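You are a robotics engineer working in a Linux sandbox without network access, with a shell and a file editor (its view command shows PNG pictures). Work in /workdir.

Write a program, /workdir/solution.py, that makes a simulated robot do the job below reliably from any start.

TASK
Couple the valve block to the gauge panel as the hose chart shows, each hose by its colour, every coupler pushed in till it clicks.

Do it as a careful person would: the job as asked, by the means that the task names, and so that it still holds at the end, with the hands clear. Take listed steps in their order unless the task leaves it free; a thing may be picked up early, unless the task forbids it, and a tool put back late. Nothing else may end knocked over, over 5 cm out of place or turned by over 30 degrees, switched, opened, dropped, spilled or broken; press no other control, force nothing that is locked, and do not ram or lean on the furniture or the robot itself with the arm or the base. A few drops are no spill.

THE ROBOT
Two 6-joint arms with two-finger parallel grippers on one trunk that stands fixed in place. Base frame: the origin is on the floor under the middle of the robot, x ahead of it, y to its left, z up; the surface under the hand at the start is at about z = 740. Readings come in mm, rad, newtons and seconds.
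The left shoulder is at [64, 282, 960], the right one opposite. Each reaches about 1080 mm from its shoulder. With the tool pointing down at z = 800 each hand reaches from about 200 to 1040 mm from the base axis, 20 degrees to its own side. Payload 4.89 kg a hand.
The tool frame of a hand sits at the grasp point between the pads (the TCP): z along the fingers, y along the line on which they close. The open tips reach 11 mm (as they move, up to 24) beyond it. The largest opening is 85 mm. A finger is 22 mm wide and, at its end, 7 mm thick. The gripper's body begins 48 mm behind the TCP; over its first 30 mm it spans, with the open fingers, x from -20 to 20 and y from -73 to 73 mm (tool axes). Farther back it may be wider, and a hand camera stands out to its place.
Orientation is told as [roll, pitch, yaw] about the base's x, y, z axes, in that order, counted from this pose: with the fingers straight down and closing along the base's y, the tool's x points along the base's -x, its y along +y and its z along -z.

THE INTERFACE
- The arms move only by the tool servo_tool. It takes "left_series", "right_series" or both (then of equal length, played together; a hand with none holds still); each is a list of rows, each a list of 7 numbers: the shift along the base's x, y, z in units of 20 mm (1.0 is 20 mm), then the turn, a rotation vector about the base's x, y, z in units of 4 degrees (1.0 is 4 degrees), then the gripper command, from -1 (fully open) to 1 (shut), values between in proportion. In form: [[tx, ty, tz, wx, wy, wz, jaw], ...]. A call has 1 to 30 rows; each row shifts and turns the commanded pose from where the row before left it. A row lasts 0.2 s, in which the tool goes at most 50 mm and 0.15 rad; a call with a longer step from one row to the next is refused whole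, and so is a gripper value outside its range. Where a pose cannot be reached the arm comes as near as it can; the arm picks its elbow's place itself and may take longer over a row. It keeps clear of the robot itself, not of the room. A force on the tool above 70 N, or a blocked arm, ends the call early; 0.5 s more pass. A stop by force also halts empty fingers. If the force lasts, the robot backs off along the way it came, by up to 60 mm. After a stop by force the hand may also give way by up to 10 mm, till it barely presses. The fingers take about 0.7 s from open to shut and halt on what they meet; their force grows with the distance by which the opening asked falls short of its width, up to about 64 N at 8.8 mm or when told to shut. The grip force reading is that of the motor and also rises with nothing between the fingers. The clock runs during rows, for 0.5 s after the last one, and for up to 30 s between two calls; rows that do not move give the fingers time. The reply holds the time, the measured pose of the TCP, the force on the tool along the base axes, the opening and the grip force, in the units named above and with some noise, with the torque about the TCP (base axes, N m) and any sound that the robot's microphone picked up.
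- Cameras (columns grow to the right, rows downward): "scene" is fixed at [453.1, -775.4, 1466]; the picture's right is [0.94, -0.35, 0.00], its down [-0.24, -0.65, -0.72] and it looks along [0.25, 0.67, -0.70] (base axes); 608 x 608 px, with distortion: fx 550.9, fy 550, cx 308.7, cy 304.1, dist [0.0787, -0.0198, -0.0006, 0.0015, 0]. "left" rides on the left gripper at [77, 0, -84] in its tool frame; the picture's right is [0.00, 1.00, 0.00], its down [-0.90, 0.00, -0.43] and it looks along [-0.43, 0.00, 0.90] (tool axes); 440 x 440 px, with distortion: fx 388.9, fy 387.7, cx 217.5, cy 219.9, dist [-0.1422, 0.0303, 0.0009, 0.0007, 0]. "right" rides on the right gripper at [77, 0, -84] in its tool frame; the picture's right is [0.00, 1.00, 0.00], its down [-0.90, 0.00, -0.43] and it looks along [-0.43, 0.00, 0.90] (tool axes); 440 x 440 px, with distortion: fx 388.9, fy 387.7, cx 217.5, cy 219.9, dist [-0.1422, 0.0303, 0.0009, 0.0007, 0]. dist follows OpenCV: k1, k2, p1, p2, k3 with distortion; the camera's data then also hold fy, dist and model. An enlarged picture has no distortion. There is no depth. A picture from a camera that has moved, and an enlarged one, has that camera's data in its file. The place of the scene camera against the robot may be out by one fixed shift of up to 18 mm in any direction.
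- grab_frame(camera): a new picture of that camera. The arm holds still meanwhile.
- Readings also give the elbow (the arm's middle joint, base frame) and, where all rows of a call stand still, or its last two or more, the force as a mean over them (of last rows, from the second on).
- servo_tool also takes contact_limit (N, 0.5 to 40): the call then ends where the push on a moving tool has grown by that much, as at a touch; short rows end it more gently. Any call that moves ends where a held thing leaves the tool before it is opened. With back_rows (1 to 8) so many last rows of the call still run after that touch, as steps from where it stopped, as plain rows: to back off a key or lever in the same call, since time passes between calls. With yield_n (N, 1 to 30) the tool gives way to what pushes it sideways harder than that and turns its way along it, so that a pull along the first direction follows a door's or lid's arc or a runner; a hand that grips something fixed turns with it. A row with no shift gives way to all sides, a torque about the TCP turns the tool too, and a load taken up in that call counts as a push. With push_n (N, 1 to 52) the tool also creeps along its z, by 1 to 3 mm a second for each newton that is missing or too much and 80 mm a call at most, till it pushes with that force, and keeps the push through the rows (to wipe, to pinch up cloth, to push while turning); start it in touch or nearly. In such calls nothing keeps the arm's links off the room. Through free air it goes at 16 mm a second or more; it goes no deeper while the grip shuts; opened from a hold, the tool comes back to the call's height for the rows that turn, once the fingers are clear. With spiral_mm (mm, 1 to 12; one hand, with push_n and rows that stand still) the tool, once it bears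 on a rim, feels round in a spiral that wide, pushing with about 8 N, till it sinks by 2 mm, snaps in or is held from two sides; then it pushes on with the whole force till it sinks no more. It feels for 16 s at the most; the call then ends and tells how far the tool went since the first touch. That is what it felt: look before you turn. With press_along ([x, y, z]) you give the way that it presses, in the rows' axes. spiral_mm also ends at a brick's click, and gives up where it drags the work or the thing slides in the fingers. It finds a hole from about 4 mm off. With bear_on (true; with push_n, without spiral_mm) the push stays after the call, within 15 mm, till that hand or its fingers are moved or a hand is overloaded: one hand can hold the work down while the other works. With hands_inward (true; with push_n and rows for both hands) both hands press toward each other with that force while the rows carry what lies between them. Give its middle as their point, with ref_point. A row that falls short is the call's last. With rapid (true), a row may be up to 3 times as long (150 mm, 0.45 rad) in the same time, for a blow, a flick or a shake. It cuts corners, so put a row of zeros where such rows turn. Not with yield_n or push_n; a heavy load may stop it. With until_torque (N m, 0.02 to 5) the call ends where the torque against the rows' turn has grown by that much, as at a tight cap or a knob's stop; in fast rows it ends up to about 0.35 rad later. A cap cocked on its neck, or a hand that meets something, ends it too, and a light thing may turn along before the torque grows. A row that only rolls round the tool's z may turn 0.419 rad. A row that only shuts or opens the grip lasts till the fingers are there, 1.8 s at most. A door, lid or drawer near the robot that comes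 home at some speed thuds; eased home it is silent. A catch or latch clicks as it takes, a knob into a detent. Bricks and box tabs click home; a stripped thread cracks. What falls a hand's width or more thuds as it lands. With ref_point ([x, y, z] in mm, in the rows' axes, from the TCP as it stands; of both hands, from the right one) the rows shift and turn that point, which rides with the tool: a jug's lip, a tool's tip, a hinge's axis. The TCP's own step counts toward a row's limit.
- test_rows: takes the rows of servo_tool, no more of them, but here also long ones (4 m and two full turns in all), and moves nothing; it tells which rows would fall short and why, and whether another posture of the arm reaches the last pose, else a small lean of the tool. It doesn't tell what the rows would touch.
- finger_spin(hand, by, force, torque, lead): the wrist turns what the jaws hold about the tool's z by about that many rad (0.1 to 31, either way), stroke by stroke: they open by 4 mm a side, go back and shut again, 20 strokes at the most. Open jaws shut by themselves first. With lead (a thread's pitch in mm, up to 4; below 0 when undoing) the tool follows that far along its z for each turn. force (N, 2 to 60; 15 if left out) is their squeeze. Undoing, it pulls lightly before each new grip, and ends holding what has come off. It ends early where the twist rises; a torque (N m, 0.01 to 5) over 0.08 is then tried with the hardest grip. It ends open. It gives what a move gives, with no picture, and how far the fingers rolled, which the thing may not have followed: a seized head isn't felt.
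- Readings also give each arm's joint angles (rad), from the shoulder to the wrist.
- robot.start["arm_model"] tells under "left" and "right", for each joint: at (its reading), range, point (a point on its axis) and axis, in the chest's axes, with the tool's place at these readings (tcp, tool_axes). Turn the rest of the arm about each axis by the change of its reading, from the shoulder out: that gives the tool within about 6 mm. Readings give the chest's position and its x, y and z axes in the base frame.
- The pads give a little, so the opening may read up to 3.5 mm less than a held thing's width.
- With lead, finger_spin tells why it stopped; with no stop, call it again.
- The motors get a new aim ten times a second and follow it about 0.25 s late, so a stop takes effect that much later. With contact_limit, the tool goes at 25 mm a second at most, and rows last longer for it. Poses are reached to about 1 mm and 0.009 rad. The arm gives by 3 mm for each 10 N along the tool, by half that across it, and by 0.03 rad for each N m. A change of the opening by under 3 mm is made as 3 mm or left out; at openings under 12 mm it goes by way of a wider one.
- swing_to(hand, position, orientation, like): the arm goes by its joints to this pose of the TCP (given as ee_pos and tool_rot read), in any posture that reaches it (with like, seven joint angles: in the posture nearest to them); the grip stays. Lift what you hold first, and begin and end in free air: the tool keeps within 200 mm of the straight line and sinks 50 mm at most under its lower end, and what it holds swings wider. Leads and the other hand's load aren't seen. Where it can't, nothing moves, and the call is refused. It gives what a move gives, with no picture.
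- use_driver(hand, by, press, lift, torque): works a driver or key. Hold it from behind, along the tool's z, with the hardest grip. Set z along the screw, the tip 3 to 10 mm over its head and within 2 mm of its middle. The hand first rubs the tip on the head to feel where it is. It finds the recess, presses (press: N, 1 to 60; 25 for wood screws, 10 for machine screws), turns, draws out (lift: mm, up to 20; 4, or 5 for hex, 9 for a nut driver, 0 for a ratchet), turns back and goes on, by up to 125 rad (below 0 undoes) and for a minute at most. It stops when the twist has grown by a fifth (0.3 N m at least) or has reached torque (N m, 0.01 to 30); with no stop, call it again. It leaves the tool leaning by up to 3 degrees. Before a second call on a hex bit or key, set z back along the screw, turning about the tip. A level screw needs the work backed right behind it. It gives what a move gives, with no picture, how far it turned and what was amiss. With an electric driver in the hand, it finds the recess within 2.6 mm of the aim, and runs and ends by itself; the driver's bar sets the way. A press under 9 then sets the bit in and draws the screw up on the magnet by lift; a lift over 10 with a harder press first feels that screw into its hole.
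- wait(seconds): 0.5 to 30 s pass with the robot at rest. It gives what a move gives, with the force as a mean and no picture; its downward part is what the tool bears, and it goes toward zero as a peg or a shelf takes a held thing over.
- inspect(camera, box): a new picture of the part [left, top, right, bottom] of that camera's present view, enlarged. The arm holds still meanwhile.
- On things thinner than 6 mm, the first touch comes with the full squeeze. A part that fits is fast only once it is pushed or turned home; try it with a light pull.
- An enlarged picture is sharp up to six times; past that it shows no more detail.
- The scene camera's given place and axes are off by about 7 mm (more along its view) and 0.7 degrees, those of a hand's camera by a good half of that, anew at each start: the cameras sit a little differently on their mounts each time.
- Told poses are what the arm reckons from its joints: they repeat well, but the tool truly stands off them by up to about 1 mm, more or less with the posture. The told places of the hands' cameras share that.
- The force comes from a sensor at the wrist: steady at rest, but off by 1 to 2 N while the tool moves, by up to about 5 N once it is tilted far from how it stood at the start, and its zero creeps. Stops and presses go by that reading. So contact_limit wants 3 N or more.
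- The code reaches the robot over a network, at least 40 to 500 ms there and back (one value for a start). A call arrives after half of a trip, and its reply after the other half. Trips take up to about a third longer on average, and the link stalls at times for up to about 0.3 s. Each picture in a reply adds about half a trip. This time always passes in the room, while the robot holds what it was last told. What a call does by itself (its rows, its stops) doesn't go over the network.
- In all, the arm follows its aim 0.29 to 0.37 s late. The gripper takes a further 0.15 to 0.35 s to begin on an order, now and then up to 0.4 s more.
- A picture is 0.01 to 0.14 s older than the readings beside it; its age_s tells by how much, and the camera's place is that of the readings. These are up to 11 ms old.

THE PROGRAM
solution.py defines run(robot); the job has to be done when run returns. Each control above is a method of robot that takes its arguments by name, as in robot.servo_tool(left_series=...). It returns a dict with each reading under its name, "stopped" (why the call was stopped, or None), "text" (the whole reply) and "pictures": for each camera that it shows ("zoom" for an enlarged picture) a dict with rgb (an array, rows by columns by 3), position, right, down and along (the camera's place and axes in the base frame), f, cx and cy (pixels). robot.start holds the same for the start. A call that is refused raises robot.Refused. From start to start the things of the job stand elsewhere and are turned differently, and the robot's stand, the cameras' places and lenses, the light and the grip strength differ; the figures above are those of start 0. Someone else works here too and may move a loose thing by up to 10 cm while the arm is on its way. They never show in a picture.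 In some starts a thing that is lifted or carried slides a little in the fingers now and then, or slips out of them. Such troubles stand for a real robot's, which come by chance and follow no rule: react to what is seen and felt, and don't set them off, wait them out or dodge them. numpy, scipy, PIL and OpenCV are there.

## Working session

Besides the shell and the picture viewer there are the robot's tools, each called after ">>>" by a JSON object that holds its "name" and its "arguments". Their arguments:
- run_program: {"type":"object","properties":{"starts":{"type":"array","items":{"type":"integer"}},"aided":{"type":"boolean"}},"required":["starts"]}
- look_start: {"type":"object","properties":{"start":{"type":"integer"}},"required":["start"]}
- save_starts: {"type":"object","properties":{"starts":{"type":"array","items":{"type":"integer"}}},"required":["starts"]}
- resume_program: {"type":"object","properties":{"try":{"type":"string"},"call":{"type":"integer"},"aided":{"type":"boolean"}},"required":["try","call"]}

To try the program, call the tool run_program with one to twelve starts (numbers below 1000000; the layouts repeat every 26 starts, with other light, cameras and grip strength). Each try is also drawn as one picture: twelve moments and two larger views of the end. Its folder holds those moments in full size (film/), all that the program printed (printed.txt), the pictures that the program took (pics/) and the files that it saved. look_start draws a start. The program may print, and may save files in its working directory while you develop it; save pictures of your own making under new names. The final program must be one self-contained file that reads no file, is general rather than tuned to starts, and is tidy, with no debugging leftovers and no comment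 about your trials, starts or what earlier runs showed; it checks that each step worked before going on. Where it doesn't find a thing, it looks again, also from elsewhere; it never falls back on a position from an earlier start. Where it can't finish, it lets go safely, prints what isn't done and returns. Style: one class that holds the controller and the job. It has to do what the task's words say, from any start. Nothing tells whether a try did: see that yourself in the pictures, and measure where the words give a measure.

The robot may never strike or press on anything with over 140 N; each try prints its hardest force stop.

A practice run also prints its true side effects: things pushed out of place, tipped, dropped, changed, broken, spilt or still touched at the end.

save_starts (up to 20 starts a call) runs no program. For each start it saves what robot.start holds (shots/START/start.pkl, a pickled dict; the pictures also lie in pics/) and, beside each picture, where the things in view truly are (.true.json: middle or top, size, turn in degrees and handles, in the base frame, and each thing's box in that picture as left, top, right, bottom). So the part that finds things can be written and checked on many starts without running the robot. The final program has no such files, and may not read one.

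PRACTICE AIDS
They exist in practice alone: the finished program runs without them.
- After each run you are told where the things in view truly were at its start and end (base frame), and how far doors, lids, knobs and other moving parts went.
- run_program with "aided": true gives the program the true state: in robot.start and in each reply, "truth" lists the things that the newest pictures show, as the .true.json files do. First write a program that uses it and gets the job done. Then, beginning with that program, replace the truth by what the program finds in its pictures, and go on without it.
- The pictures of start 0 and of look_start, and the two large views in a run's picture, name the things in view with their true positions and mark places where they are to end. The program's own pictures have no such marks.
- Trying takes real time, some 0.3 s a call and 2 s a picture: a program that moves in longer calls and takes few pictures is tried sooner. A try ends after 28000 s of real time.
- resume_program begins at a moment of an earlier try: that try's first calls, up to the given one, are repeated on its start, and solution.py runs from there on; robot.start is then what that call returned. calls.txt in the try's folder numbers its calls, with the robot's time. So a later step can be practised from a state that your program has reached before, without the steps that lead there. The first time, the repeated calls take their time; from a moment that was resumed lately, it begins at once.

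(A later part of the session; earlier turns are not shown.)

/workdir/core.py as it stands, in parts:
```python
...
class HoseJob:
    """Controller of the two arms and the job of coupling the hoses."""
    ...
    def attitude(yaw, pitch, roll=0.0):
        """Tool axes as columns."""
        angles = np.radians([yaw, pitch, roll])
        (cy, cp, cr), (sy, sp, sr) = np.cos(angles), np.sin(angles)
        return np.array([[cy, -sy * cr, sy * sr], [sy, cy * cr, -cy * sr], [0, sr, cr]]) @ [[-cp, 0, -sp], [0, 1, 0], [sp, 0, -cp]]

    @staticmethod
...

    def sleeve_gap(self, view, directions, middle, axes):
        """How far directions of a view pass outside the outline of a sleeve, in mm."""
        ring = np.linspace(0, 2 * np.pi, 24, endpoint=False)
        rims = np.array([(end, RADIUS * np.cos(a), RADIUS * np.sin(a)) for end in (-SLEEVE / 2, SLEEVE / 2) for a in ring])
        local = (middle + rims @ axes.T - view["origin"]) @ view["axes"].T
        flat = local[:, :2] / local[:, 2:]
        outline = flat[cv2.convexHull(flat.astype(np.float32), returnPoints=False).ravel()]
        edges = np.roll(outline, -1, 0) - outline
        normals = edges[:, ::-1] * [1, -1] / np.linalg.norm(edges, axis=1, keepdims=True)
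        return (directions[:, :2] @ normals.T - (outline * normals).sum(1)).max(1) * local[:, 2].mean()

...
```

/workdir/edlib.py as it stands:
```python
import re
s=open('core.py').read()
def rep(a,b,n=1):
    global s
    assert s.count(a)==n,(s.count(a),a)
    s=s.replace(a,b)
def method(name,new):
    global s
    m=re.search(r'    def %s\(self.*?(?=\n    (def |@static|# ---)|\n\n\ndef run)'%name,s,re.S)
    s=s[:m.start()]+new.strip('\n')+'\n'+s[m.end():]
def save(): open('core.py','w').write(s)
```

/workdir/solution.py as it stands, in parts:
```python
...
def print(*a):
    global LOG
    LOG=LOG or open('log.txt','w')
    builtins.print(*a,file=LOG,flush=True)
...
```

```bash
cd /workdir && sed -n 800,1190p core.py
```

```text
        yaw, tilt = np.degrees([np.arctan2(-axes[1, 0], -axes[0, 0]), np.arcsin(axes[2, 0])])
        return {**coupler, "middle": middle, "yaw": yaw, "tilt": tilt, "fit": share, "swell": swell}

    def sleeve_front(self, view, coupler, reach):
        """How far the front edge of a sleeve is seen ahead of where it should be, or None."""
        painted, light = self.paint(view, np.linalg.norm(coupler["middle"] - view["origin"]))
        own = painted == COLOURS.index(coupler["colour"])
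        if coupler["colour"] != "black":
            light = np.where(own, -1.0, 0.0)
        free = self.unhidden(view) & (own | np.isin(painted, (BARE, BLACK)))     # another hose may cross the sleeve
        shifts, arc = np.arange(-reach - 2.0, reach + 2.1, 0.5), np.radians(np.arange(-50, 51, 10))
        rims = np.array([[(SLEEVE / 2 + by, 7.3 * np.sin(a), -7.3 * np.cos(a)) for a in arc] for by in shifts])
        points = coupler["middle"] + rims @ self.attitude(coupler["yaw"], coupler["tilt"]).T
        profile, clear = self.sample(view, light, points, 0.0), minimum_filter1d(self.sample(view, free, points, False), 17, 0)
        rise = (np.minimum(profile[6:] - profile[:-6], 0.7) * clear[3:-3]).mean(1)
        if rise.max() < 0.3:
            return None
        return np.mean(shifts[3:-3][(rise > 0.9 * rise.max()) & (np.abs(np.arange(len(rise)) - rise.argmax()) < 6)])

    def hose_side(self, view, coupler):
        """Up to 1 where a view shows the hose leaving a coupler at its rear, down to -1 where it does so at the front."""
        own = self.pixels_of(view, coupler["colour"], np.linalg.norm(coupler["middle"] - view["origin"]))
        grid = np.array(list(itertools.product((31.0, 33.0, 35.0), (-1.5, 0.0, 1.5), [0.0])))
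        offsets = grid @ self.attitude(coupler["yaw"], coupler["tilt"]).T
        rear, front = (self.sample(view, own, coupler["middle"] + way * offsets, False).mean() for way in (-1, 1))
        return rear - front

    def examine(self, coupler, flip=False):
        """The exact pose of a coupler, from close views on either side of it, or None."""
        side = self.side_of(coupler)
        flip ^= bool(side * self.nose_axis(coupler)[1] > 0.7)      # keeps the hand away from the rig
        yaw, sightings = coupler["yaw"] + 180.0 * flip, []
        for aside in (45.0, -45.0):
            whole = self.look(HANDS[side < 0], coupler["middle"], 280.0, yaw, 20.0, aside)
            found = [c for c in (self.find_couplers(*self.top_view(whole), coupler["colour"]) if whole else [])
                     if np.linalg.norm(c["middle"] - coupler["middle"]) < 20]
            if not found:
                return None
            coupler = min(found, key=lambda c: np.linalg.norm(c["middle"] - coupler["middle"]))
            sightings.append((self.picture(whole["hand"], (whole, coupler["middle"])), coupler))
        fitted = self.fit_sleeve(sightings)
        if fitted is None or not 2.0 < self.to_rig(fitted["middle"])[2] < 45.0:
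            return None
        if np.mean([self.hose_side(view, fitted) for view, _ in sightings]) < -0.5:
            fitted["yaw"], fitted["tilt"] = self.wrap(fitted["yaw"] + 180.0), -fitted["tilt"]
        fitted["flat"] = self.to_rig(fitted["middle"])[2] < RADIUS + 2.5 and abs(fitted["tilt"]) < 7
        if fitted["flat"]:
            fitted["middle"][2], fitted["tilt"] = self.origin[2] + RADIUS, 0.0
        return fitted

    def side_of(self, coupler):
        return 1 if self.to_rig(coupler["middle"])[1] > 0 else -1

    def failures_at(self, coupler):
        return sum(np.linalg.norm(coupler["middle"] - place) < 12.0 for place in self.awkward)

    def find_end(self, colour):
        """The lying coupler of a hose that is best taken, with a hand and a lean for it; None if none is at hand."""
        side = self.side[colour]
        for strips in ((470 * side, 260 * side), (0, -260 * side, -470 * side, 260 * side)):
            plan, light = self.survey(strips)
            couplers = self.find_couplers(plan, light, colour)
            couplers.sort(key=lambda c: max(4.0 - c["score"], 0) + 20 * self.crowding(plan, c) + 3 * self.failures_at(c)
                          + self.best_way(c)[0] + 0.003 * np.linalg.norm(c["middle"] - self.origin))
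            for coupler in couplers[:3]:
                while self.failures_at(coupler) < 4:
                    fitted = self.examine(coupler, self.failures_at(coupler) % 2 == 1)
                    way = fitted and self.best_way(fitted)[1]
                    if way:
                        return fitted, *way
                    self.awkward += [coupler["middle"]] * (1 if coupler["score"] > 1.0 and not fitted else 4)
            if any(coupler["score"] > 2.0 for coupler in couplers):
                break
        return None

    def hanging_sleeve(self, view, colour, guess, within=True):
        """The line of sight to a sleeve that hangs near a guessed place, or None."""
        distance = np.linalg.norm(guess - view["origin"])
        scale, mask = view["K"][0, 0] / distance, self.pixels_of(view, colour, distance) & within
        mask = cv2.morphologyEx(mask.astype(np.uint8), cv2.MORPH_CLOSE, self.disc(2.5 * scale))
        count, _, boxes, middles = cv2.connectedComponentsWithStats(cv2.morphologyEx(mask, cv2.MORPH_OPEN, self.disc(11 * scale)))
        options = [(np.linalg.norm(middles[piece] - self.project(view, guess)[0]) / scale, piece) for piece in range(1, count)
                   if 11 < boxes[piece, 2:4].min() / scale and 16 < boxes[piece, 2:4].max() / scale < 45]
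        if not options or min(options)[0] > 110.0:
            return None
        ray = self.straighten(view, middles[min(options)[1]])[0] @ view["axes"]
        return ray / np.linalg.norm(ray)

    def look_at_hanging(self, hand, guess, aside=25.0):
        return self.look(hand, guess, 260.0, self.heading(hand, guess) + SIDE[hand] * aside, -30.0)

    def find_rider(self, before, after, colour, guess):
        """The colour of a hose that has come down with a hoisted one between two views, and about where it ends; or None."""
        distance = np.linalg.norm(guess - after["origin"])
        scale, (was, now) = after["K"][0, 0] / distance, (self.paint(view, distance)[0] for view in (before, after))
        exposure = np.median((after["rgb"] + 1.0) / (before["rgb"] + 1.0), axis=(0, 1))
        changed = np.abs(cv2.GaussianBlur(after["rgb"] - exposure * before["rgb"], (0, 0), scale)).max(2) > 14.0
        for painted in (was, now):
            own = cv2.morphologyEx((painted == COLOURS.index(colour)).astype(np.uint8), cv2.MORPH_CLOSE, self.disc(20 * scale))
            changed &= cv2.dilate(own, self.disc(3 * scale)) == 0
        fresh = now[cv2.morphologyEx((changed & (now != was) & (now != BARE)).astype(np.uint8), cv2.MORPH_OPEN, self.disc(3)) > 0]
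        area, rider = max((np.sum(fresh == number) / scale ** 2, other)
                          for number, other in enumerate(COLOURS) if not self.anchor(other))
        if area < 400.0:
            return None
        ray = self.hanging_sleeve(after, rider, guess, cv2.dilate(changed.astype(np.uint8), self.disc(8 * scale)) > 0)
        if ray is None:
            return rider, guess
        return rider, after["origin"] + ray * ((guess - after["origin"])[:2] @ ray[:2]) / (ray[:2] @ ray[:2])

    def await_rest(self, whole, colour, guess):
        """Wait till a hanging sleeve has stopped swinging, or for a minute."""
        for _ in range(10):
            rays = []
            while len(rays) < 3:
                rays.append(self.hanging_sleeve(self.picture(whole["hand"], (whole, guess), 130.0), colour, guess))
                if rays[-1] is None or np.linalg.norm(rays[-1] - rays[0]) > 0.004:
                    break
                self.pause(0.5)
            else:
                return
            self.pause(5.0)

    def find_hanging(self, hand, colour, guess):
        """The exact pose of a coupler that hangs near a guessed place, from close views of it, or None."""
        sightings = []
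        for aside in (25.0, -25.0, 0.0, -50.0):
            whole = self.look_at_hanging(hand, guess, aside)
            ray = self.hanging_sleeve(whole, colour, guess) if whole else None
            if ray is None:
                continue
            guess = whole["origin"] + ray * ((guess - whole["origin"]) @ ray)
            if not sightings:
                self.await_rest(whole, colour, guess)
            zoom = self.picture(hand, (whole, guess))
            ray = self.hanging_sleeve(zoom, colour, guess)
            if ray is None:
                continue
            for other_zoom, other_ray in sightings:
                ranges, miss = np.linalg.lstsq(np.c_[ray, -other_ray], other_zoom["origin"] - zoom["origin"], rcond=None)[:2]
                if ray @ other_ray < 0.96 and miss[0] < 25.0:
                    coupler = self.fit_hanging((other_zoom, zoom), colour, zoom["origin"] + ranges[0] * ray)
                    if coupler:
                        return coupler
            sightings.append((zoom, ray))
        return None

    def fit_hanging(self, views, colour, middle):
        """The pose of a coupler that two views show near this place; a bent hose may hold it aslant."""
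        for yaw, tilt in ((0.0, -90.0), *itertools.product(range(0, 360, 60), [-55.0])):
            coupler = {"colour": colour, "middle": middle, "yaw": yaw, "tilt": tilt}
            for _ in range(2):
                coupler = coupler and self.fit_sleeve([(view, coupler) for view in views])
            if coupler and coupler["tilt"] < -25.0:
                return coupler
        return None

    def order_of_work(self):
        """The colours: a hose before those that it lies on, and otherwise the ones nearest to the rig first.

        A hose that goes to the far end of the valve block will sag over the last gauge port there, so it waits for that one.
        """
        first = 1 if self.busy == "left" else -1
        plan = self.survey([first * y for y in (260, 470, -260, -470)])[0]
        masks = {colour: (plan == number).astype(np.uint8) for number, colour in enumerate(COLOURS)}
        offset, covered = {}, {}
        for colour, mask in masks.items():
            across = np.nonzero(cv2.morphologyEx(mask, cv2.MORPH_OPEN, self.disc(3)))[1] - BENCH_Y
            offset[colour] = np.median(across) if len(across) else 0.0
            self.side[colour] = 1 if offset[colour] >= 0 else -1
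            between = np.zeros(mask.shape, bool)
            for angle, reach in itertools.product(np.radians(np.arange(0, 180, 15)), (6, 10, 15)):
                step = np.round(reach * np.array([np.cos(angle), np.sin(angle)])).astype(int)
                between |= (np.roll(mask, step, (0, 1)) & np.roll(mask, -step, (0, 1))) > 0
            for other in COLOURS:
                covered[colour, other] = np.sum(between & (masks[other] > 0)) if other != colour else 0
        far = {colour: 5 if self.side[colour] > 0 else 0 for colour in COLOURS}
        order, left = [], list(COLOURS)
        while left:
            order.append(min(left, key=lambda colour: (
                sum(covered[colour, other] > 2 * covered[other, colour] + 15 for other in left),
                any(self.chart[colour][1][1] == self.chart[other][0][1] == far[colour]
                    for other in left if other != colour), abs(offset[colour]))))
            left.remove(order[-1])
        return order

    # ------------------------------------------------------------------ planning a coupler's way

    def anchor(self, colour):
        """The port in which a coupler of this hose stands, or None."""
        return next((port for port in self.chart[colour] if port in self.standing), None)

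    def free_ports(self, colour):
        return [port for port in self.chart[colour] if port not in self.standing]

    def grasp_pose(self, coupler, lean):
        """Pose that has the fingertips round a sleeve, with the hand leaning back over the hose."""
        pitch = lean + coupler["tilt"]
        grip = coupler["middle"] - GRIP_BEHIND * self.nose_axis(coupler)
        return grip - self.attitude(coupler["yaw"], pitch) @ GRIP, coupler["yaw"], pitch

    def can_grasp(self, hand, coupler, lean, fixtures):
        place, yaw, pitch = self.grasp_pose(coupler, lean)
        return (0 <= pitch <= 62 and self.reaches(hand, place, yaw, pitch)
                and self.clearance(hand, place, yaw, pitch, fixtures=fixtures) > 5)

    def plug_yaw(self, hand, port, lean):
        """The best yaw for plugging with a hand that leans so against the coupler, or None."""
        if lean < LEAST_LEAN[port[0]]:
            return None
        mouth = self.port_place(port)
        others = [self.port_place(other) for other in self.standing if other != port]
        options = []
        for yaw in SIDE[hand] * np.arange(-80, 31, 10):     # keeps the wrist away from the other arm
            axes = self.attitude(yaw, lean - 90.0)
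            place = mouth + 23.5 * UP - axes @ GRIP
            if not self.reaches(hand, place + 30.0 * UP, yaw, lean - 90.0):
                continue
            if self.clearance(hand, place, yaw, lean - 90.0) < 4:
                continue
            lens = place + axes @ CAMERA
            room = min([np.linalg.norm((lens - other)[:2]) for other in others] + [70.0])
            options.append((0.25 * abs(yaw) - room, yaw))
        return min(options)[1] if options else None

    def best_way(self, coupler):
        """The cost of the best way to take a lying coupler, and its hand and lean or None."""
        free, ways = self.free_ports(coupler["colour"]), [(10.0, None)]
        for (far, hand), lean in itertools.product(enumerate(self.hands_by_distance(coupler["middle"])), range(0, 61, 5)):
            if not self.can_grasp(hand, coupler, lean, FIXTURES):
                continue
            among_loops = bool(self.standing) and not self.can_grasp(hand, coupler, lean, FIXTURES + LOOPS)
            plugs = [self.plug_yaw(hand, port, lean) is not None for port in free]
            if len(free) == 1:
                cost = 0.0 if plugs[0] and not among_loops else np.inf
            else:
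                onward = any(plugs[n] and self.plug_yaw(OTHER[hand], free[1 - n], LEAN) is not None for n in (0, 1))
                cost = 2.0 * (not onward) + 3.0 * among_loops
            ways.append((cost + 2.5 * far + abs(lean - 35) / 100, (hand, lean)))
        return min(ways, key=lambda way: way[0])

    def hanging_place(self, hand):
        """A place beside the rig, on this hand's side, where the other hand reaches a hanging coupler with ease."""
        for x, y in ((0.0, 300.0), (-25.0, 285.0), (-50.0, 270.0), (-70.0, 245.0), (-90.0, 220.0)):
            place = self.to_base([x, SIDE[hand] * y, HOISTED - HANG])
            if self.reaches(OTHER[hand], place, self.heading(OTHER[hand], place), LEAN - 90.0, margin=60.0):
                break
        return place

    def hanging_grasp(self, hand, coupler):
        """The best pose and lean for taking a hanging coupler, with the hand clear of the hose above it; or None."""
        nose, ways = self.nose_axis(coupler), [(np.inf, None)]
        grip = coupler["middle"] - GRIP_BEHIND * nose
        for off, lean in itertools.product(range(-70, 71, 10), (LEAN, LEAST_LEAN[GAUGE])):
            yaw = 0.8 * self.heading(hand, grip) + off
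            x, y, z = nose @ self.turn("z", yaw)
            pitch, roll = lean - np.degrees(np.arccos(-x)), np.degrees(np.arctan2(y, -z))
            pose = grip - self.attitude(yaw, pitch, roll) @ GRIP, yaw, pitch, roll
            if (-80.0 < pitch < -26.0 and self.reaches(hand, *pose)
                    and self.clearance(hand, *pose, fixtures=FIXTURES + LOOPS + LITTER) > 10.0):
                ways.append((abs(off) + abs(roll) + 4.0 * (LEAN - lean), (pose, lean)))
        return min(ways, key=lambda way: way[0])[1]

    def share_out(self, colour):
        """Which of the hands that hold a hose is to plug which of its free ports, the gauge port first; or None."""
        holders = [hand for hand in (self.busy, OTHER[self.busy]) if self.held[hand]]
        for hands in itertools.permutations(holders):
            pairs = list(zip(hands, self.free_ports(colour)))
            if all(self.held[hand]["sound"] and self.plug_yaw(hand, port, self.held[hand]["lean"]) is not None
                   for hand, port in pairs):
                return pairs
        return None

    # ------------------------------------------------------------------ taking, carrying and laying couplers

    def pick(self, hand, coupler, lean):
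        """Go to a lying coupler, look at it once more, and take it."""
        place, yaw, pitch = self.grasp_pose(coupler, lean)
        self.opening[hand] = NARROW if self.failures_at(coupler) else AJAR
        self.awkward.append(coupler["middle"])
        self.travel(hand, place + 22.0 * UP, yaw, pitch)
        self.go(hand, place + 18.0 * UP, yaw, pitch, rest=1)
        view = self.picture(hand)
        seen = self.fit_sleeve([(view, coupler)]) or self.recentred(view, coupler, 10.0)
        if np.linalg.norm(seen["middle"] - coupler["middle"]) > 1.5:
            coupler = seen
            place, yaw, pitch = self.grasp_pose(coupler, lean)
            self.go(hand, place + 14.0 * UP, yaw, pitch, rest=1)
        self.grasp(hand, coupler, lean)
        self.awkward.pop()

    def recentred(self, view, coupler, reach):
        """The coupler, shifted along its axis to where a close view shows it."""
        ahead = self.sleeve_front(view, coupler, reach)
        if ahead is None:
            raise Trouble(f"the {coupler['colour']} coupler is not between the fingers")
        return {**coupler, "middle": coupler["middle"] + ahead * self.nose_axis(coupler)}

    def grasp(self, hand, coupler, lean):
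        """Lower the fingers round a coupler, till they touch the bench if it lies flat, and lift it."""
        place, yaw, pitch = self.grasp_pose(coupler, lean)
        spare = RADIUS + (self.attitude(yaw, pitch) @ (HEEL - GRIP))[2] if coupler["flat"] else 0.0
        self.go(hand, place - (spare + 3.5) * coupler["flat"] * UP, yaw, pitch, speed=3.0, contact_limit=5.0)
        short = self.pose(hand)[0][2] - place[2] + spare
        if short > 2.5:
            self.opening[hand] = 48.0       # a finger that rests on something shoves it aside
            self.shift(hand, -4.0 * UP, speed=1.5, rest=2)
            raise Trouble(f"the fingers met something beside the {coupler['colour']} coupler")
        if coupler["flat"]:
            coupler = {**coupler, "middle": coupler["middle"] + short * UP}
        if self.state["stopped"]:
            self.shift(hand, max(spare + 0.2, 1.0) * UP)
        self.take_hold(hand, coupler, lean)
        self.shift(hand, 40.0 * UP)
        self.check_grip(hand)

    def take_hold(self, hand, coupler, lean):
        width = self.set_jaws(hand, 0.0)
        if not self.holds_sleeve(hand):
            raise Trouble(f"the grip on the {coupler['colour']} coupler was {width} mm wide")
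        place, axes = self.pose(hand)
        tip = coupler["middle"] + (SLEEVE / 2 + NOSE) * self.nose_axis(coupler)
        self.held[hand] = {"colour": coupler["colour"], "lean": lean, "nose": (tip - place) @ axes * [1, 0, 1],
                           "sound": True, "hoists": 0}

    def holds_sleeve(self, hand):
        return -1.2 < self.state[hand + "_width"] - 2 * RADIUS < 1.8

    def check_grip(self, hand):
        if not self.holds_sleeve(hand):
            raise Trouble("the coupler slipped out of the fingers")

    def hoist(self, hand):
        """Lift a hose by the held end till it hangs free beside the rig; gives the colour and place of the end to take.

        That is its other end, or an end of a second hose that is wound round it.
        """
        self.take_over(hand)
        held, side = self.held[hand], SIDE[hand]
        yaw, pitch = side * TWISTS[held["hoists"]], np.clip(held["lean"] - 60.0, -45.0, -30.0)
        self.side[held["colour"]], held["hoists"] = side, held["hoists"] + 1
        x, y, z = self.to_rig(self.pose(hand)[0])
        way = [(self.to_base([max(x, -70.0), y, max(z, 140.0)]), *self.angles(hand)),
               (self.to_base([max(x, -70.0), y, HIGHEST]), 0.0, -40.0)]
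        if side * y < 150.0:        # the hanging end is to pass in front of the coupled hoses
            way += [(self.to_base([-130.0, across, HIGHEST]), 0.0, -40.0) for across in (y, side * 220.0)]
        end = self.hanging_place(hand)
        top = end + self.turn("z", yaw) @ [held["lean"] - 105.0, 0.0, HANG]
        self.move(hand, way + [(self.at_height(top, HIGHEST), side * TWISTS[0], -40.0)], speed=25.0, contact_limit=18.0)
        self.check_grip(hand)
        before = self.look_at_hanging(OTHER[hand], end)
        self.move(hand, [(top, yaw, pitch)], speed=15.0)
        self.check_grip(hand)
        rider = before and self.find_rider(before, self.picture(OTHER[hand]), held["colour"], end)
        if not rider:
            return held["colour"], end
        lift = np.clip(end[2] - rider[1][2], 0.0, HIGHEST - HOISTED) * UP
        self.move(hand, [(top + lift, yaw, pitch)], speed=15.0)
        return rider[0], rider[1] + lift

    def take_hanging(self, hand, colour, guess):
        """Take an end that hangs below the other hand; two hands that then hold one hose are brought side by side."""
        holder = OTHER[hand]
        coupler = self.find_hanging(hand, colour, guess)
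        self.check_grip(holder)
        way = coupler and self.hanging_grasp(hand, coupler)
        if not way:
            raise Trouble(f"the hanging end of the {colour} hose was not {'within reach' if coupler else 'found'}")
        (place, *angles), lean = way
        before = place - 70.0 * self.turn("z", angles[0])[:, 0]
        self.opening[hand] = 40.0
        self.move(hand, [(before - 40.0 * self.turn("z", angles[0])[:, 0], *angles), (before, *angles)], speed=20.0)
        self.move(hand, [(place, *angles)], speed=8.0, rest=1)
        self.take_hold(hand, coupler, lean)
        self.check_grip(holder)
        if not self.paired():
            return self.part_hoses(holder)
        top = self.pose(holder)[0]
        beside = self.at_height(top + SIDE[hand] * SPAN * self.rig_axes[:, 1], CARRIED)
        self.move(hand, [(beside, 0.0, lean - 90.0)], speed=20.0)
        self.move(holder, [(self.at_height(top, CARRIED), -25.0 * SIDE[holder], self.angles(holder)[1])], speed=20.0)
        self.check_grip(hand)

    def paired(self):
        """Whether the hands hold the two ends of one hose."""
        left, right = self.held.values()
        return bool(left and right) and left["colour"] == right["colour"]

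    def part_hoses(self, hand):
        """Draw the hoses that the two hands hold out of each other, and lay down the one that this hand has hoisted."""
        other, side = OTHER[hand], SIDE[hand]
```

```bash
cd /workdir && sed -n 1190,1580p core.py
```

```text
        other, side = OTHER[hand], SIDE[hand]
        start, angles = self.pose(other)[0], self.angles(other)
        way = [(self.at_height(start, 450.0), *angles), (self.to_base([-70.0, side * 120.0, HOISTED + 70.0]), 0.0, -40.0),
               (self.to_base([-70.0, -side * 500.0, HIGHEST]), 0.0, -40.0)]
        apart = (self.go(hand, self.to_base([-70.0, side * 500.0, HIGHEST]), 0.0, -40.0, speed=25.0, contact_limit=12.0)
                 and self.follow(other, way, speed=25.0, contact_limit=12.0))
        if not apart:
            self.go(other, self.at_height(start, CARRIED), *angles, speed=15.0)
            self.release(other)
            raise Trouble("two hoses would not come apart")
        self.pause(10.0)
        self.lay_down(hand)

    def carry(self, hand, place, yaw, pitch):
        """Take a held coupler to a pose over a place, above the coupled hoses; a hand on the other end keeps beside it."""
        other = OTHER[hand]
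        self.take_over(hand)
        start = self.pose(hand)[0]
        x, y, z = self.to_rig(start)
        if z < CARRIED - 40.0:
            inward = self.to_base([x, np.clip(y, -220.0, 220.0), CARRIED])
            self.move(hand, [(self.at_height(start, max(z, 130.0)), *self.angles(hand)), (inward, yaw, pitch)], speed=25.0)
        poses = {hand: (self.at_height(place, CARRIED), yaw, pitch)}
        if self.paired():
            poses[other] = self.beside(other, place)
        self.move_together(poses)

    def beside(self, hand, place):
        """The pose in which a hand with a coupler leaves room for the other hand to work at a place."""
        return (self.at_height(place + SIDE[hand] * SPAN * self.rig_axes[:, 1], CARRIED),
                -25.0 * SIDE[hand], max(self.held[hand]["lean"] - 90.0, -50.0))

    def lay_down(self, hand):
        """Put a held coupler down on the bench, as far out as its hose allows."""
        held, side = self.held[hand], SIDE[hand]
        anchor, yaw, pitch = self.anchor(held["colour"]), 0.0, max(held["lean"] - 90.0, -50.0)
        alone = not (anchor or self.paired())
        if alone:
            spot = self.to_base([-20.0, 480.0 * side, 35.0])
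        else:
            spot = self.to_base([-90.0, self.label_place(*anchor)[1] + 130.0 * side if anchor else SPAN * side, 45.0])
        if alone and self.to_rig(self.pose(hand)[0])[2] > HOISTED - 30.0:   # a hanging hose is drawn out, so as not to kink
            yaw = -40.0 * side
            pitch = max([pitch] + [lean for lean in np.arange(-30.0, held["lean"], 5.0) if self.reaches(hand, spot, yaw, lean)])
            self.take_over(hand)
            self.move(hand, [(self.to_base([160.0, 300.0 * side, HOISTED - 30.0]), 0.0, -30.0),
                             (self.at_height(spot, CARRIED), yaw, min(pitch, 0.0))], speed=20.0)
        else:
            self.carry(hand, spot, yaw, pitch)
        self.go(hand, spot, yaw, pitch, speed=15.0, contact_limit=10.0)
        self.release(hand)

    def release(self, hand):
        self.set_jaws(hand, max(AJAR, self.opening[hand]))
        self.held[hand] = None
        self.shift(hand, 40.0 * UP, contact_limit=12.0)

    # ------------------------------------------------------------------ plugging

    def heard_click(self):
        return any("snap" in sound or "click" in sound for sound in self.sounds)

    def nose_in_hand(self, hand):
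        """Where the tip of the held coupler is in the tool frame, after a look whether it has slid along."""
        held, (yaw, pitch) = self.held[hand], self.angles(hand)
        coupler = {"colour": held["colour"], "yaw": yaw, "tilt": pitch - held["lean"]}
        coupler["middle"] = self.point(hand, held["nose"]) - (SLEEVE / 2 + NOSE) * self.nose_axis(coupler)
        slid = self.sleeve_front(self.picture(hand), coupler, 10.0) or 0.0
        return held["nose"] + (abs(slid) > 1.5) * slid * self.nose_axis(coupler) @ self.pose(hand)[1]

    def plug(self, hand, port):
        """Carry the held coupler to a port, set it in and push it till it clicks."""
        held = self.held[hand]
        yaw, pitch = self.plug_yaw(hand, port, held["lean"]), held["lean"] - 90.0
        mouth, axes, ahead = self.port_place(port, hand), self.attitude(yaw, pitch), self.turn("z", yaw)[:, 0]
        place = mouth - axes @ held["nose"]
        detours = [self.turn("z", yaw)[:, :2] @ detour for detour in DETOURS]
        detours = [detour for detour in detours
                   if not detour.any() or self.clearance(hand, place + detour + 7.0 * UP, yaw, pitch) > 2.0]
        detour = detours[self.balks[port] % len(detours)]
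        self.carry(hand, place + detour, yaw, pitch)
        self.move(hand, [(place + detour + 60.0 * UP, yaw, pitch)], speed=20.0, rest=1)
        self.check_grip(hand)
        nose = self.nose_in_hand(hand)
        place, held["sound"] = mouth - axes @ nose, False
        for attempt in range(3):
            if attempt:
                self.sweep_mouth(hand, place, yaw, pitch, ahead if attempt == 1 else axes[:, 1])
            elif detour.any():      # low down, it is the side of the sleeve that pushes a hose away
                self.follow(hand, [(spot + 1.5 * UP, yaw, pitch) for spot in (place + detour, place)], contact_limit=8.0)
            self.go(hand, place + 7.0 * UP, yaw, pitch, speed=10.0, rest=1)
            self.go(hand, place + 5.0 * UP + (0.0, -2.0, 2.0)[attempt] * ahead, yaw, pitch, rest=1)
            self.check_grip(hand)
            if self.enter_bore(hand, nose, mouth):
                break
            self.shift(hand, 30.0 * UP)
        else:
            self.balk(port)
            self.rise(hand, CARRIED)
            raise Trouble(f"the bore of port {self.port_name(port)} was not found")
        self.standing[port], self.held[hand] = held["colour"], None
        if self.heard_click():
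            self.clicked.add(port)
            self.back_off(hand, yaw, pitch)
            return
        tip = self.point(hand, nose)
        axis = tip + ahead * ((mouth - tip) @ ahead)
        self.press_home(hand, port, axis + (NOSE + SLEEVE) * UP, yaw, held["lean"])

    def balk(self, port):
        self.balks[port] += 1
        if self.balks[port] > 1:
            self.blocked.add(port)

    def clear_port(self, hand, port):
        """Pinch a hose that may hang low over a port, and lift it away; the other hand waits aside with its coupler."""
        mouth = self.port_place(port, hand)
        self.blocked.remove(port)
        self.carry(OTHER[hand], *self.beside(OTHER[hand], mouth))
        for yaw in SIDE[hand] * np.array([-80.0, -10.0]):
            for pitch in (-10.0, -25.0):
                place = mouth + 5.0 * UP - self.attitude(yaw, pitch) @ (HEEL + TOE) / 2
                if self.reaches(hand, place + 100.0 * UP, yaw, pitch) and self.clearance(hand, place, yaw, pitch) > 0.0:
                    if self.lift_hose(hand, place, yaw, pitch, (-30.0, 30.0)[self.balks[port] % 2]):
                        return
                    break

    def lift_hose(self, hand, place, yaw, pitch, outward):
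        """Shut the fingers at a pose, and draw what they catch up and outward; tells whether they caught anything."""
        self.opening[hand] = AJAR
        self.travel(hand, self.at_height(place, CARRIED), yaw, pitch)
        self.go(hand, place, yaw, pitch, speed=20.0, contact_limit=8.0)
        caught = self.set_jaws(hand, 0.0) > 2.5
        for share in (0.3, 1.0):
            if self.state[hand + "_width"] > 2.5:
                self.go(hand, place + share * self.rig_axes @ [outward, 0.0, 90.0], yaw, pitch, contact_limit=7.0)
        self.set_jaws(hand, AJAR)
        self.rise(hand, CARRIED)
        return caught

    def sweep_mouth(self, hand, place, yaw, pitch, way):
        """Wipe the nose across a port, to move a hose that may lie on it."""
        self.go(hand, place - 17.0 * way + 22.0 * UP, yaw, pitch, speed=10.0)
        self.go(hand, place - 17.0 * way + 1.5 * UP, yaw, pitch, speed=4.0, contact_limit=5.0)
        self.go(hand, place + 16.0 * way + 1.5 * UP, yaw, pitch, speed=4.0, contact_limit=5.0)

    def enter_bore(self, hand, nose, mouth):
        """Lower the nose into the port below it; tells whether the bore holds it."""
        self.sounds.clear()
        self.shift(hand, -26.0 * UP, speed=2.0, contact_limit=15.0)
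        for searched in (False, True):
            self.check_grip(hand)
            *off, depth = mouth - self.point(hand, nose)
            if self.heard_click() or (4.0 < depth < 11.5 and np.hypot(*off) < 8.0 and self.held_sideways(hand)):
                return True
            if searched or depth > 9.0 or depth < -2.5:
                return False
            self.play({hand: [self.row(hand)] * 2}, push_n=18.0, spiral_mm=5.0, press_along=[0.0, 0.0, -1.0])

    def held_sideways(self, hand):
        """Whether the held coupler meets a wall on both sides."""
        across, pushes = self.pose(hand)[1][:, 1], []
        idle = self.force(hand)
        for by in (2.5, -5.0):
            self.shift(hand, by * across, rest=1)
            pushes.append(-np.sign(by) * (self.force(hand) - idle) @ across)
        self.shift(hand, 2.5 * across)
        return min(pushes) > 1.5 and sum(pushes) > 5.0

    def press_home(self, hand, port, shoulder, yaw, lean):
        """Take a standing coupler by its ferrule and push it home; one that does not click is drawn out again."""
        axes, ahead = self.attitude(yaw, lean - 90.0), self.turn("z", yaw)[:, 0]
        self.sounds.clear()
        for higher in (2.0, 6.0, 10.0):
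            self.set_jaws(hand, AJAR - 3.0)
            self.go(hand, shoulder - 0.5 * ahead + higher * UP - axes @ TOE, yaw, lean - 90.0, speed=8.0, rest=1)
            width = self.set_jaws(hand, 0.0)
            if width < 13.5:
                break
        if width < 7.5:
            del self.standing[port]
            self.back_off(hand, yaw, lean - 90.0)
            raise Trouble(f"no coupler stands in port {self.port_name(port)}")
        home = self.point(hand, TOE)[2] < self.port_place(port, hand)[2] + SLEEVE + 2.0
        if width < 13.5:
            self.rock_down(hand, yaw, PUSHES[min(self.balks[port], len(PUSHES) - 1)])
        if self.heard_click() or (home and 7.5 < self.state[hand + "_width"] < 13.5):
            self.clicked.add(port)
            self.back_off(hand, yaw, lean - 90.0)
            return
        self.balk(port)
        self.draw_out(hand, port, yaw, lean, 5.0)
        raise Trouble(f"no click at port {self.port_name(port)}")

    def rock_down(self, hand, yaw, limit):
        """Push on a coupler's shoulder till it has clicked, or with this force at most; rocking it, so that it cannot wedge."""
        (ahead, across, _), idle = self.turn("z", yaw).T, self.force(hand)
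        phase, clicked = np.linspace(0.0, np.pi, 7)[:, None], False
        self.shift(hand, -15.0 * UP - 1.5 * ahead, speed=3.0)
        for swing in range(14):
            push = (self.force(hand) - idle)[2]
            if clicked or self.state[hand + "_width"] < 7.5:
                break
            clicked = self.heard_click()
            if push > (30.0 if clicked else limit):
                break
            path = ((-1) ** (swing + 1) * 4.5 * np.sin(phase) * ahead + (-1) ** (swing // 2) * 2.0 * np.sin(2 * phase) * across
                    - 2.5 * phase / np.pi * UP)
            self.play({hand: [self.row(hand, step) for step in np.diff(path, axis=0)]})
        self.shift(hand, max(push, 0.0) / STIFFNESS * UP + 1.5 * ahead)

    def back_off(self, hand, yaw, pitch):
        """Let go of a standing coupler and draw the hand away from its hose."""
        self.set_jaws(hand, AJAR - 2.0)
        clear = self.pose(hand)[0] - 40.0 * self.attitude(yaw, pitch - 15.0)[:, 2]
        self.go(hand, clear, yaw, pitch, speed=12.0)
        self.shift(hand, -70.0 * self.attitude(yaw, pitch)[:, 2], speed=20.0)

    def come_to(self, port):
        """Bring a hand's open fingers before the coupler that stands in a port; gives the hand, its yaw and its lean."""
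        colour = self.standing.pop(port)
        ways = [(hand, self.plug_yaw(hand, port, lean), lean)
                for hand in self.hands_by_distance(self.port_place(port)) for lean in (50, 60)]
        self.standing[port] = colour
        hand, yaw, lean = next((way for way in ways if way[1] is not None), (None,) * 3)
        if hand is None:
            raise Trouble(f"port {self.port_name(port)} is out of reach")
        axes = self.attitude(yaw, lean - 90.0)
        before = self.port_place(port, hand) + (SLEEVE + 8.0) * UP - axes @ TOE - 40.0 * self.attitude(yaw, lean - 105.0)[:, 2]
        self.opening[hand] = AJAR - 3.0
        self.travel(hand, before - 70.0 * axes[:, 2], yaw, lean - 90.0)
        self.go(hand, before, yaw, lean - 90.0, speed=15.0, rest=1)
        return hand, yaw, lean

    def press_again(self, port):
        """Come back to a coupler that stands in its port, and push it home."""
        hand, yaw, lean = self.come_to(port)
        self.press_home(hand, port, self.port_place(port, hand) + (SLEEVE - 0.7) * UP, yaw, lean)

    def unplug(self, port):
        hand, yaw, lean = self.come_to(port)
        self.draw_out(hand, port, yaw, lean, 1.0)

    def draw_out(self, hand, port, yaw, lean, gap):
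        """Take the sleeve of a coupler that stands about so high over its port's mouth, and pull it out, rocking it."""
        coupler = {"colour": self.standing[port], "middle": self.port_place(port, hand) + (SLEEVE / 2 + gap) * UP,
                   "yaw": yaw, "tilt": -90.0}
        place, _, pitch = self.grasp_pose(coupler, lean)
        ahead = self.turn("z", yaw)[:, 0]
        for _ in range(3):
            self.set_jaws(hand, AJAR - 3.0)
            idle = self.force(hand)
            self.go(hand, place - 1.5 * UP, yaw, pitch, speed=5.0, rest=1, contact_limit=10.0)
            self.take_hold(hand, coupler, lean)
            held, self.held[hand] = self.held[hand], None
            for swing in range(7):
                self.play({hand: [self.row(hand, UP + (-1) ** swing * step * ahead) for step in (1.2, 1.2, -1.2, -1.2)]})
                if not self.holds_sleeve(hand):
                    break
                if swing >= 3 and (idle - self.force(hand))[2] < 6.0:
                    del self.standing[port]
                    self.clicked.discard(port)
                    self.held[hand] = held
                    self.rise(hand, CARRIED)
                    return
        self.back_off(hand, yaw, pitch)
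        raise Trouble(f"the coupler would not come out of port {self.port_name(port)}")

    def check_ports(self):
        """Look whether each sleeve sits on its port; one whose port mostly shows bare no longer counts as clicked."""
        bare = {port: [] for port in self.clicked}
        disc = np.array([(x, y, 0.0) for x, y in itertools.product(range(-6, 7, 2), repeat=2) if np.hypot(x, y) < 6.5])
        for y, yaw, pitch in ((0, 0, -20), (70, -25, -15), (-70, 25, -15), (-70, -20, -30), (70, 20, -30), (0, 0, -5)):
            view = bare and self.look(self.busy, self.to_base([70.0, y, 60.0]), 370.0, yaw, pitch)
            if not view:
                continue
            painted, light, free = self.paint(view, 370.0)[0], view["rgb"].max(2), self.unhidden(view)
            dark = (light < 0.4 * np.percentile(light, 85)) & np.isin(painted, (BARE, BLACK))
            for port in list(bare):
                colour, mouth = self.standing[port], self.port_place(port)
                own = (dark if colour == "black" else painted == COLOURS.index(colour)) & free
                foot, top = (self.sample(view, own, mouth + points, False).mean() for points in (disc, 0.6 * disc + 22.0 * UP))
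                bare[port].append(self.sample(view, (painted == BARE) & ~dark & free, mouth + disc, False).mean())
                if foot > 0.8 and top > 0.6:
                    del bare[port]
        self.clicked -= {port for port, shares in bare.items() if shares and np.median(shares) > 0.45}

    # ------------------------------------------------------------------ the job

    @staticmethod
    def port_name(port):
        return PORT_NAMES[port[0]][port[1]]

    def work_on(self, colour):
        """One step toward having a hose coupled; tells whether there was one to take."""
        holders = sorted((hand for hand in HANDS if self.held[hand]), key=lambda hand: self.held[hand]["colour"] != colour)
        colour = self.held[holders[0]]["colour"] if holders else colour     # a hose that is in hand comes first
        loose = [port for port in self.chart[colour] if port in self.standing and port not in self.clicked]
        if len(holders) == 2 and not self.paired():
            self.lay_down(holders[0])
        elif len(holders) == 1 and not self.anchor(colour):
            if self.held[holders[0]]["hoists"] < len(TWISTS):
                self.take_hanging(OTHER[holders[0]], *self.hoist(holders[0]))
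            else:
                self.lay_down(holders[0])
        elif holders:
            pairs = self.share_out(colour)
            if not pairs:       # the worst grip is given up, to take that end anew
                self.lay_down(min(holders, key=lambda hand: (self.held[hand]["sound"], self.held[hand]["lean"])))
            elif len(pairs) == 1 and pairs[0][1] in self.blocked:
                self.clear_port(OTHER[holders[0]], pairs[0][1])
            else:
                self.plug(*min(pairs, key=lambda pair: pair[1] in self.blocked))
        elif loose:
            self.press_again(loose[0])
        else:
            end = self.find_end(colour)
            if end:
                coupler, hand, lean = end
                self.side[colour] = self.side_of(coupler)
                self.pick(hand, coupler, lean)
            elif self.anchor(colour):       # hoisting the hose by its coupled end brings the other one out
                self.unplug(self.anchor(colour))
            else:
                return False
        return True

    def recover(self):
        """After a step that failed: open and lift a hand that has no coupler rightly in its fingers."""
        for hand in set(HANDS) - self.parked:
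            if not (self.held[hand] and self.holds_sleeve(hand)):
                self.release(hand)

    def let_go(self):
        """Put down whatever the hands hold."""
        for hand, step in itertools.product(HANDS, (self.lay_down, self.release)):
            if self.held[hand]:
                self.attempt(step, hand)

    def attempt(self, step, *arguments):
        """What a step gives, or None if it ran into trouble."""
        try:
            return step(*arguments)
        except (Trouble, self.robot.Refused) as trouble:
            print(f"Trouble: {trouble}")
            self.recover()
            return None

    def connect(self, colour, steps):
        """Couple both ends of a hose, in so many steps at the most."""
        for _ in range(steps):
            if self.clicked.issuperset(self.chart[colour]) or self.attempt(self.work_on, colour) is False:
                break
        self.let_go()

    def undone(self):
        return [f"{colour} hose to port {self.port_name(port)}"
                for colour, ports in self.chart.items() for port in ports if port not in self.clicked]

    def do_job(self):
        self.find_rig()
        for hand in ("right", "left"):
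            self.calibrate(hand)
        self.read_chart()
        order = self.order_of_work()
        for _ in range(4):
            for colour in order:
                self.connect(colour, 16)
            self.check_ports()
            for port in set(self.standing) - self.clicked:
                self.connect(self.standing[port], 1)
            if not self.undone():
                return
            self.awkward.clear()

    def run(self):
        self.attempt(self.do_job)
        self.let_go()
        for hand in (self.busy, OTHER[self.busy]):
            self.attempt(self.park, hand)
        undone = self.undone() if self.chart else ["all hoses"]
        print("Not done: " + ", ".join(undone) if undone else "All six hoses are coupled.")


def run(robot):
    HoseJob(robot).run()
```

```bash
cd /workdir && python - <<'EOF'
from edlib import *
rep(', "tilt": tilt, "fit": share, "swell": swell}', ', "tilt": tilt}')
save()
EOF
python - <<'EOF'
import ast,re
src=open('/workdir/core.py').read()
t=ast.parse(src)
names=[n.id for n in ast.walk(t) if isinstance(n,ast.Name)]
attrs=[n.attr for n in ast.walk(t) if isinstance(n,ast.Attribute)]
from collections import Counter
cn,ca=Counter(names),Counter(attrs)
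for n in t.body:
    if isinstance(n,ast.Assign):
        for x in ast.walk(n.targets[0]):
            if isinstance(x,ast.Name) and cn[x.id]<2: print("unused const",x.id)
    if isinstance(n,(ast.Import,ast.ImportFrom)):
        for a in n.names:
            if cn[a.asname or a.name]<1: print("unused import",a.name)
    if isinstance(n,ast.ClassDef):
        for f in n.body:
            if isinstance(f,ast.FunctionDef):
                if ca[f.name]<1 and f.name!='__init__': print("unused method",f.name)
                st=Counter(x.id for x in ast.walk(f) if isinstance(x,ast.Name) and isinstance(x.ctx,ast.Store))
                ld=Counter(x.id for x in ast.walk(f) if isinstance(x,ast.Name) and isinstance(x.ctx,ast.Load))
                for k in st:
                    if k not in ld and k!='_': print("unused local",f.name,k)
                for a in f.args.args:
                    if a.arg not in ld: print("unused arg",f.name,a.arg)
for a in set(re.findall(r'self\.(\w+) =',src)):
    if ca[a]<2: print("unused attr",a)
print([(i+1,len(l)) for i,l in enumerate(src.split('\n')) if len(l)>130])
print(re.findall(r'"(?:fit|swell)"',src))
EOF
cp core.py core_v6b.py; cp core.py solution.py; python -c "import solution"; grep -n "open(\|pickle\|truth" solution.py
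```

```text
unused arg sleeve_gap self
[(110, 131)]
[]
```

```bash
cd /workdir && python - <<'EOF'
from edlib import *
rep('''        return np.array([[cy, -sy * cr, sy * sr], [sy, cy * cr, -cy * sr], [0, sr, cr]]) @ [[-cp, 0, -sp], [0, 1, 0], [sp, 0, -cp]]
''','''        upright = np.array([[cy, -sy * cr, sy * sr], [sy, cy * cr, -cy * sr], [0, sr, cr]])
        return upright @ [[-cp, 0, -sp], [0, 1, 0], [sp, 0, -cp]]
''')
rep('''    def sleeve_gap(self, view, directions, middle, axes):''','''    @staticmethod
    def sleeve_gap(view, directions, middle, axes):''')
save()
EOF
cp core.py core_v6b.py; cp core.py solution.py; python -c "import solution; print(solution.HoseJob.attitude(10,20,5))"
```

```text
[[-0.9202403  -0.17298739 -0.35104581]
 [-0.19253206  0.98106026  0.02126419]
 [ 0.34071865  0.08715574 -0.93611681]]
```

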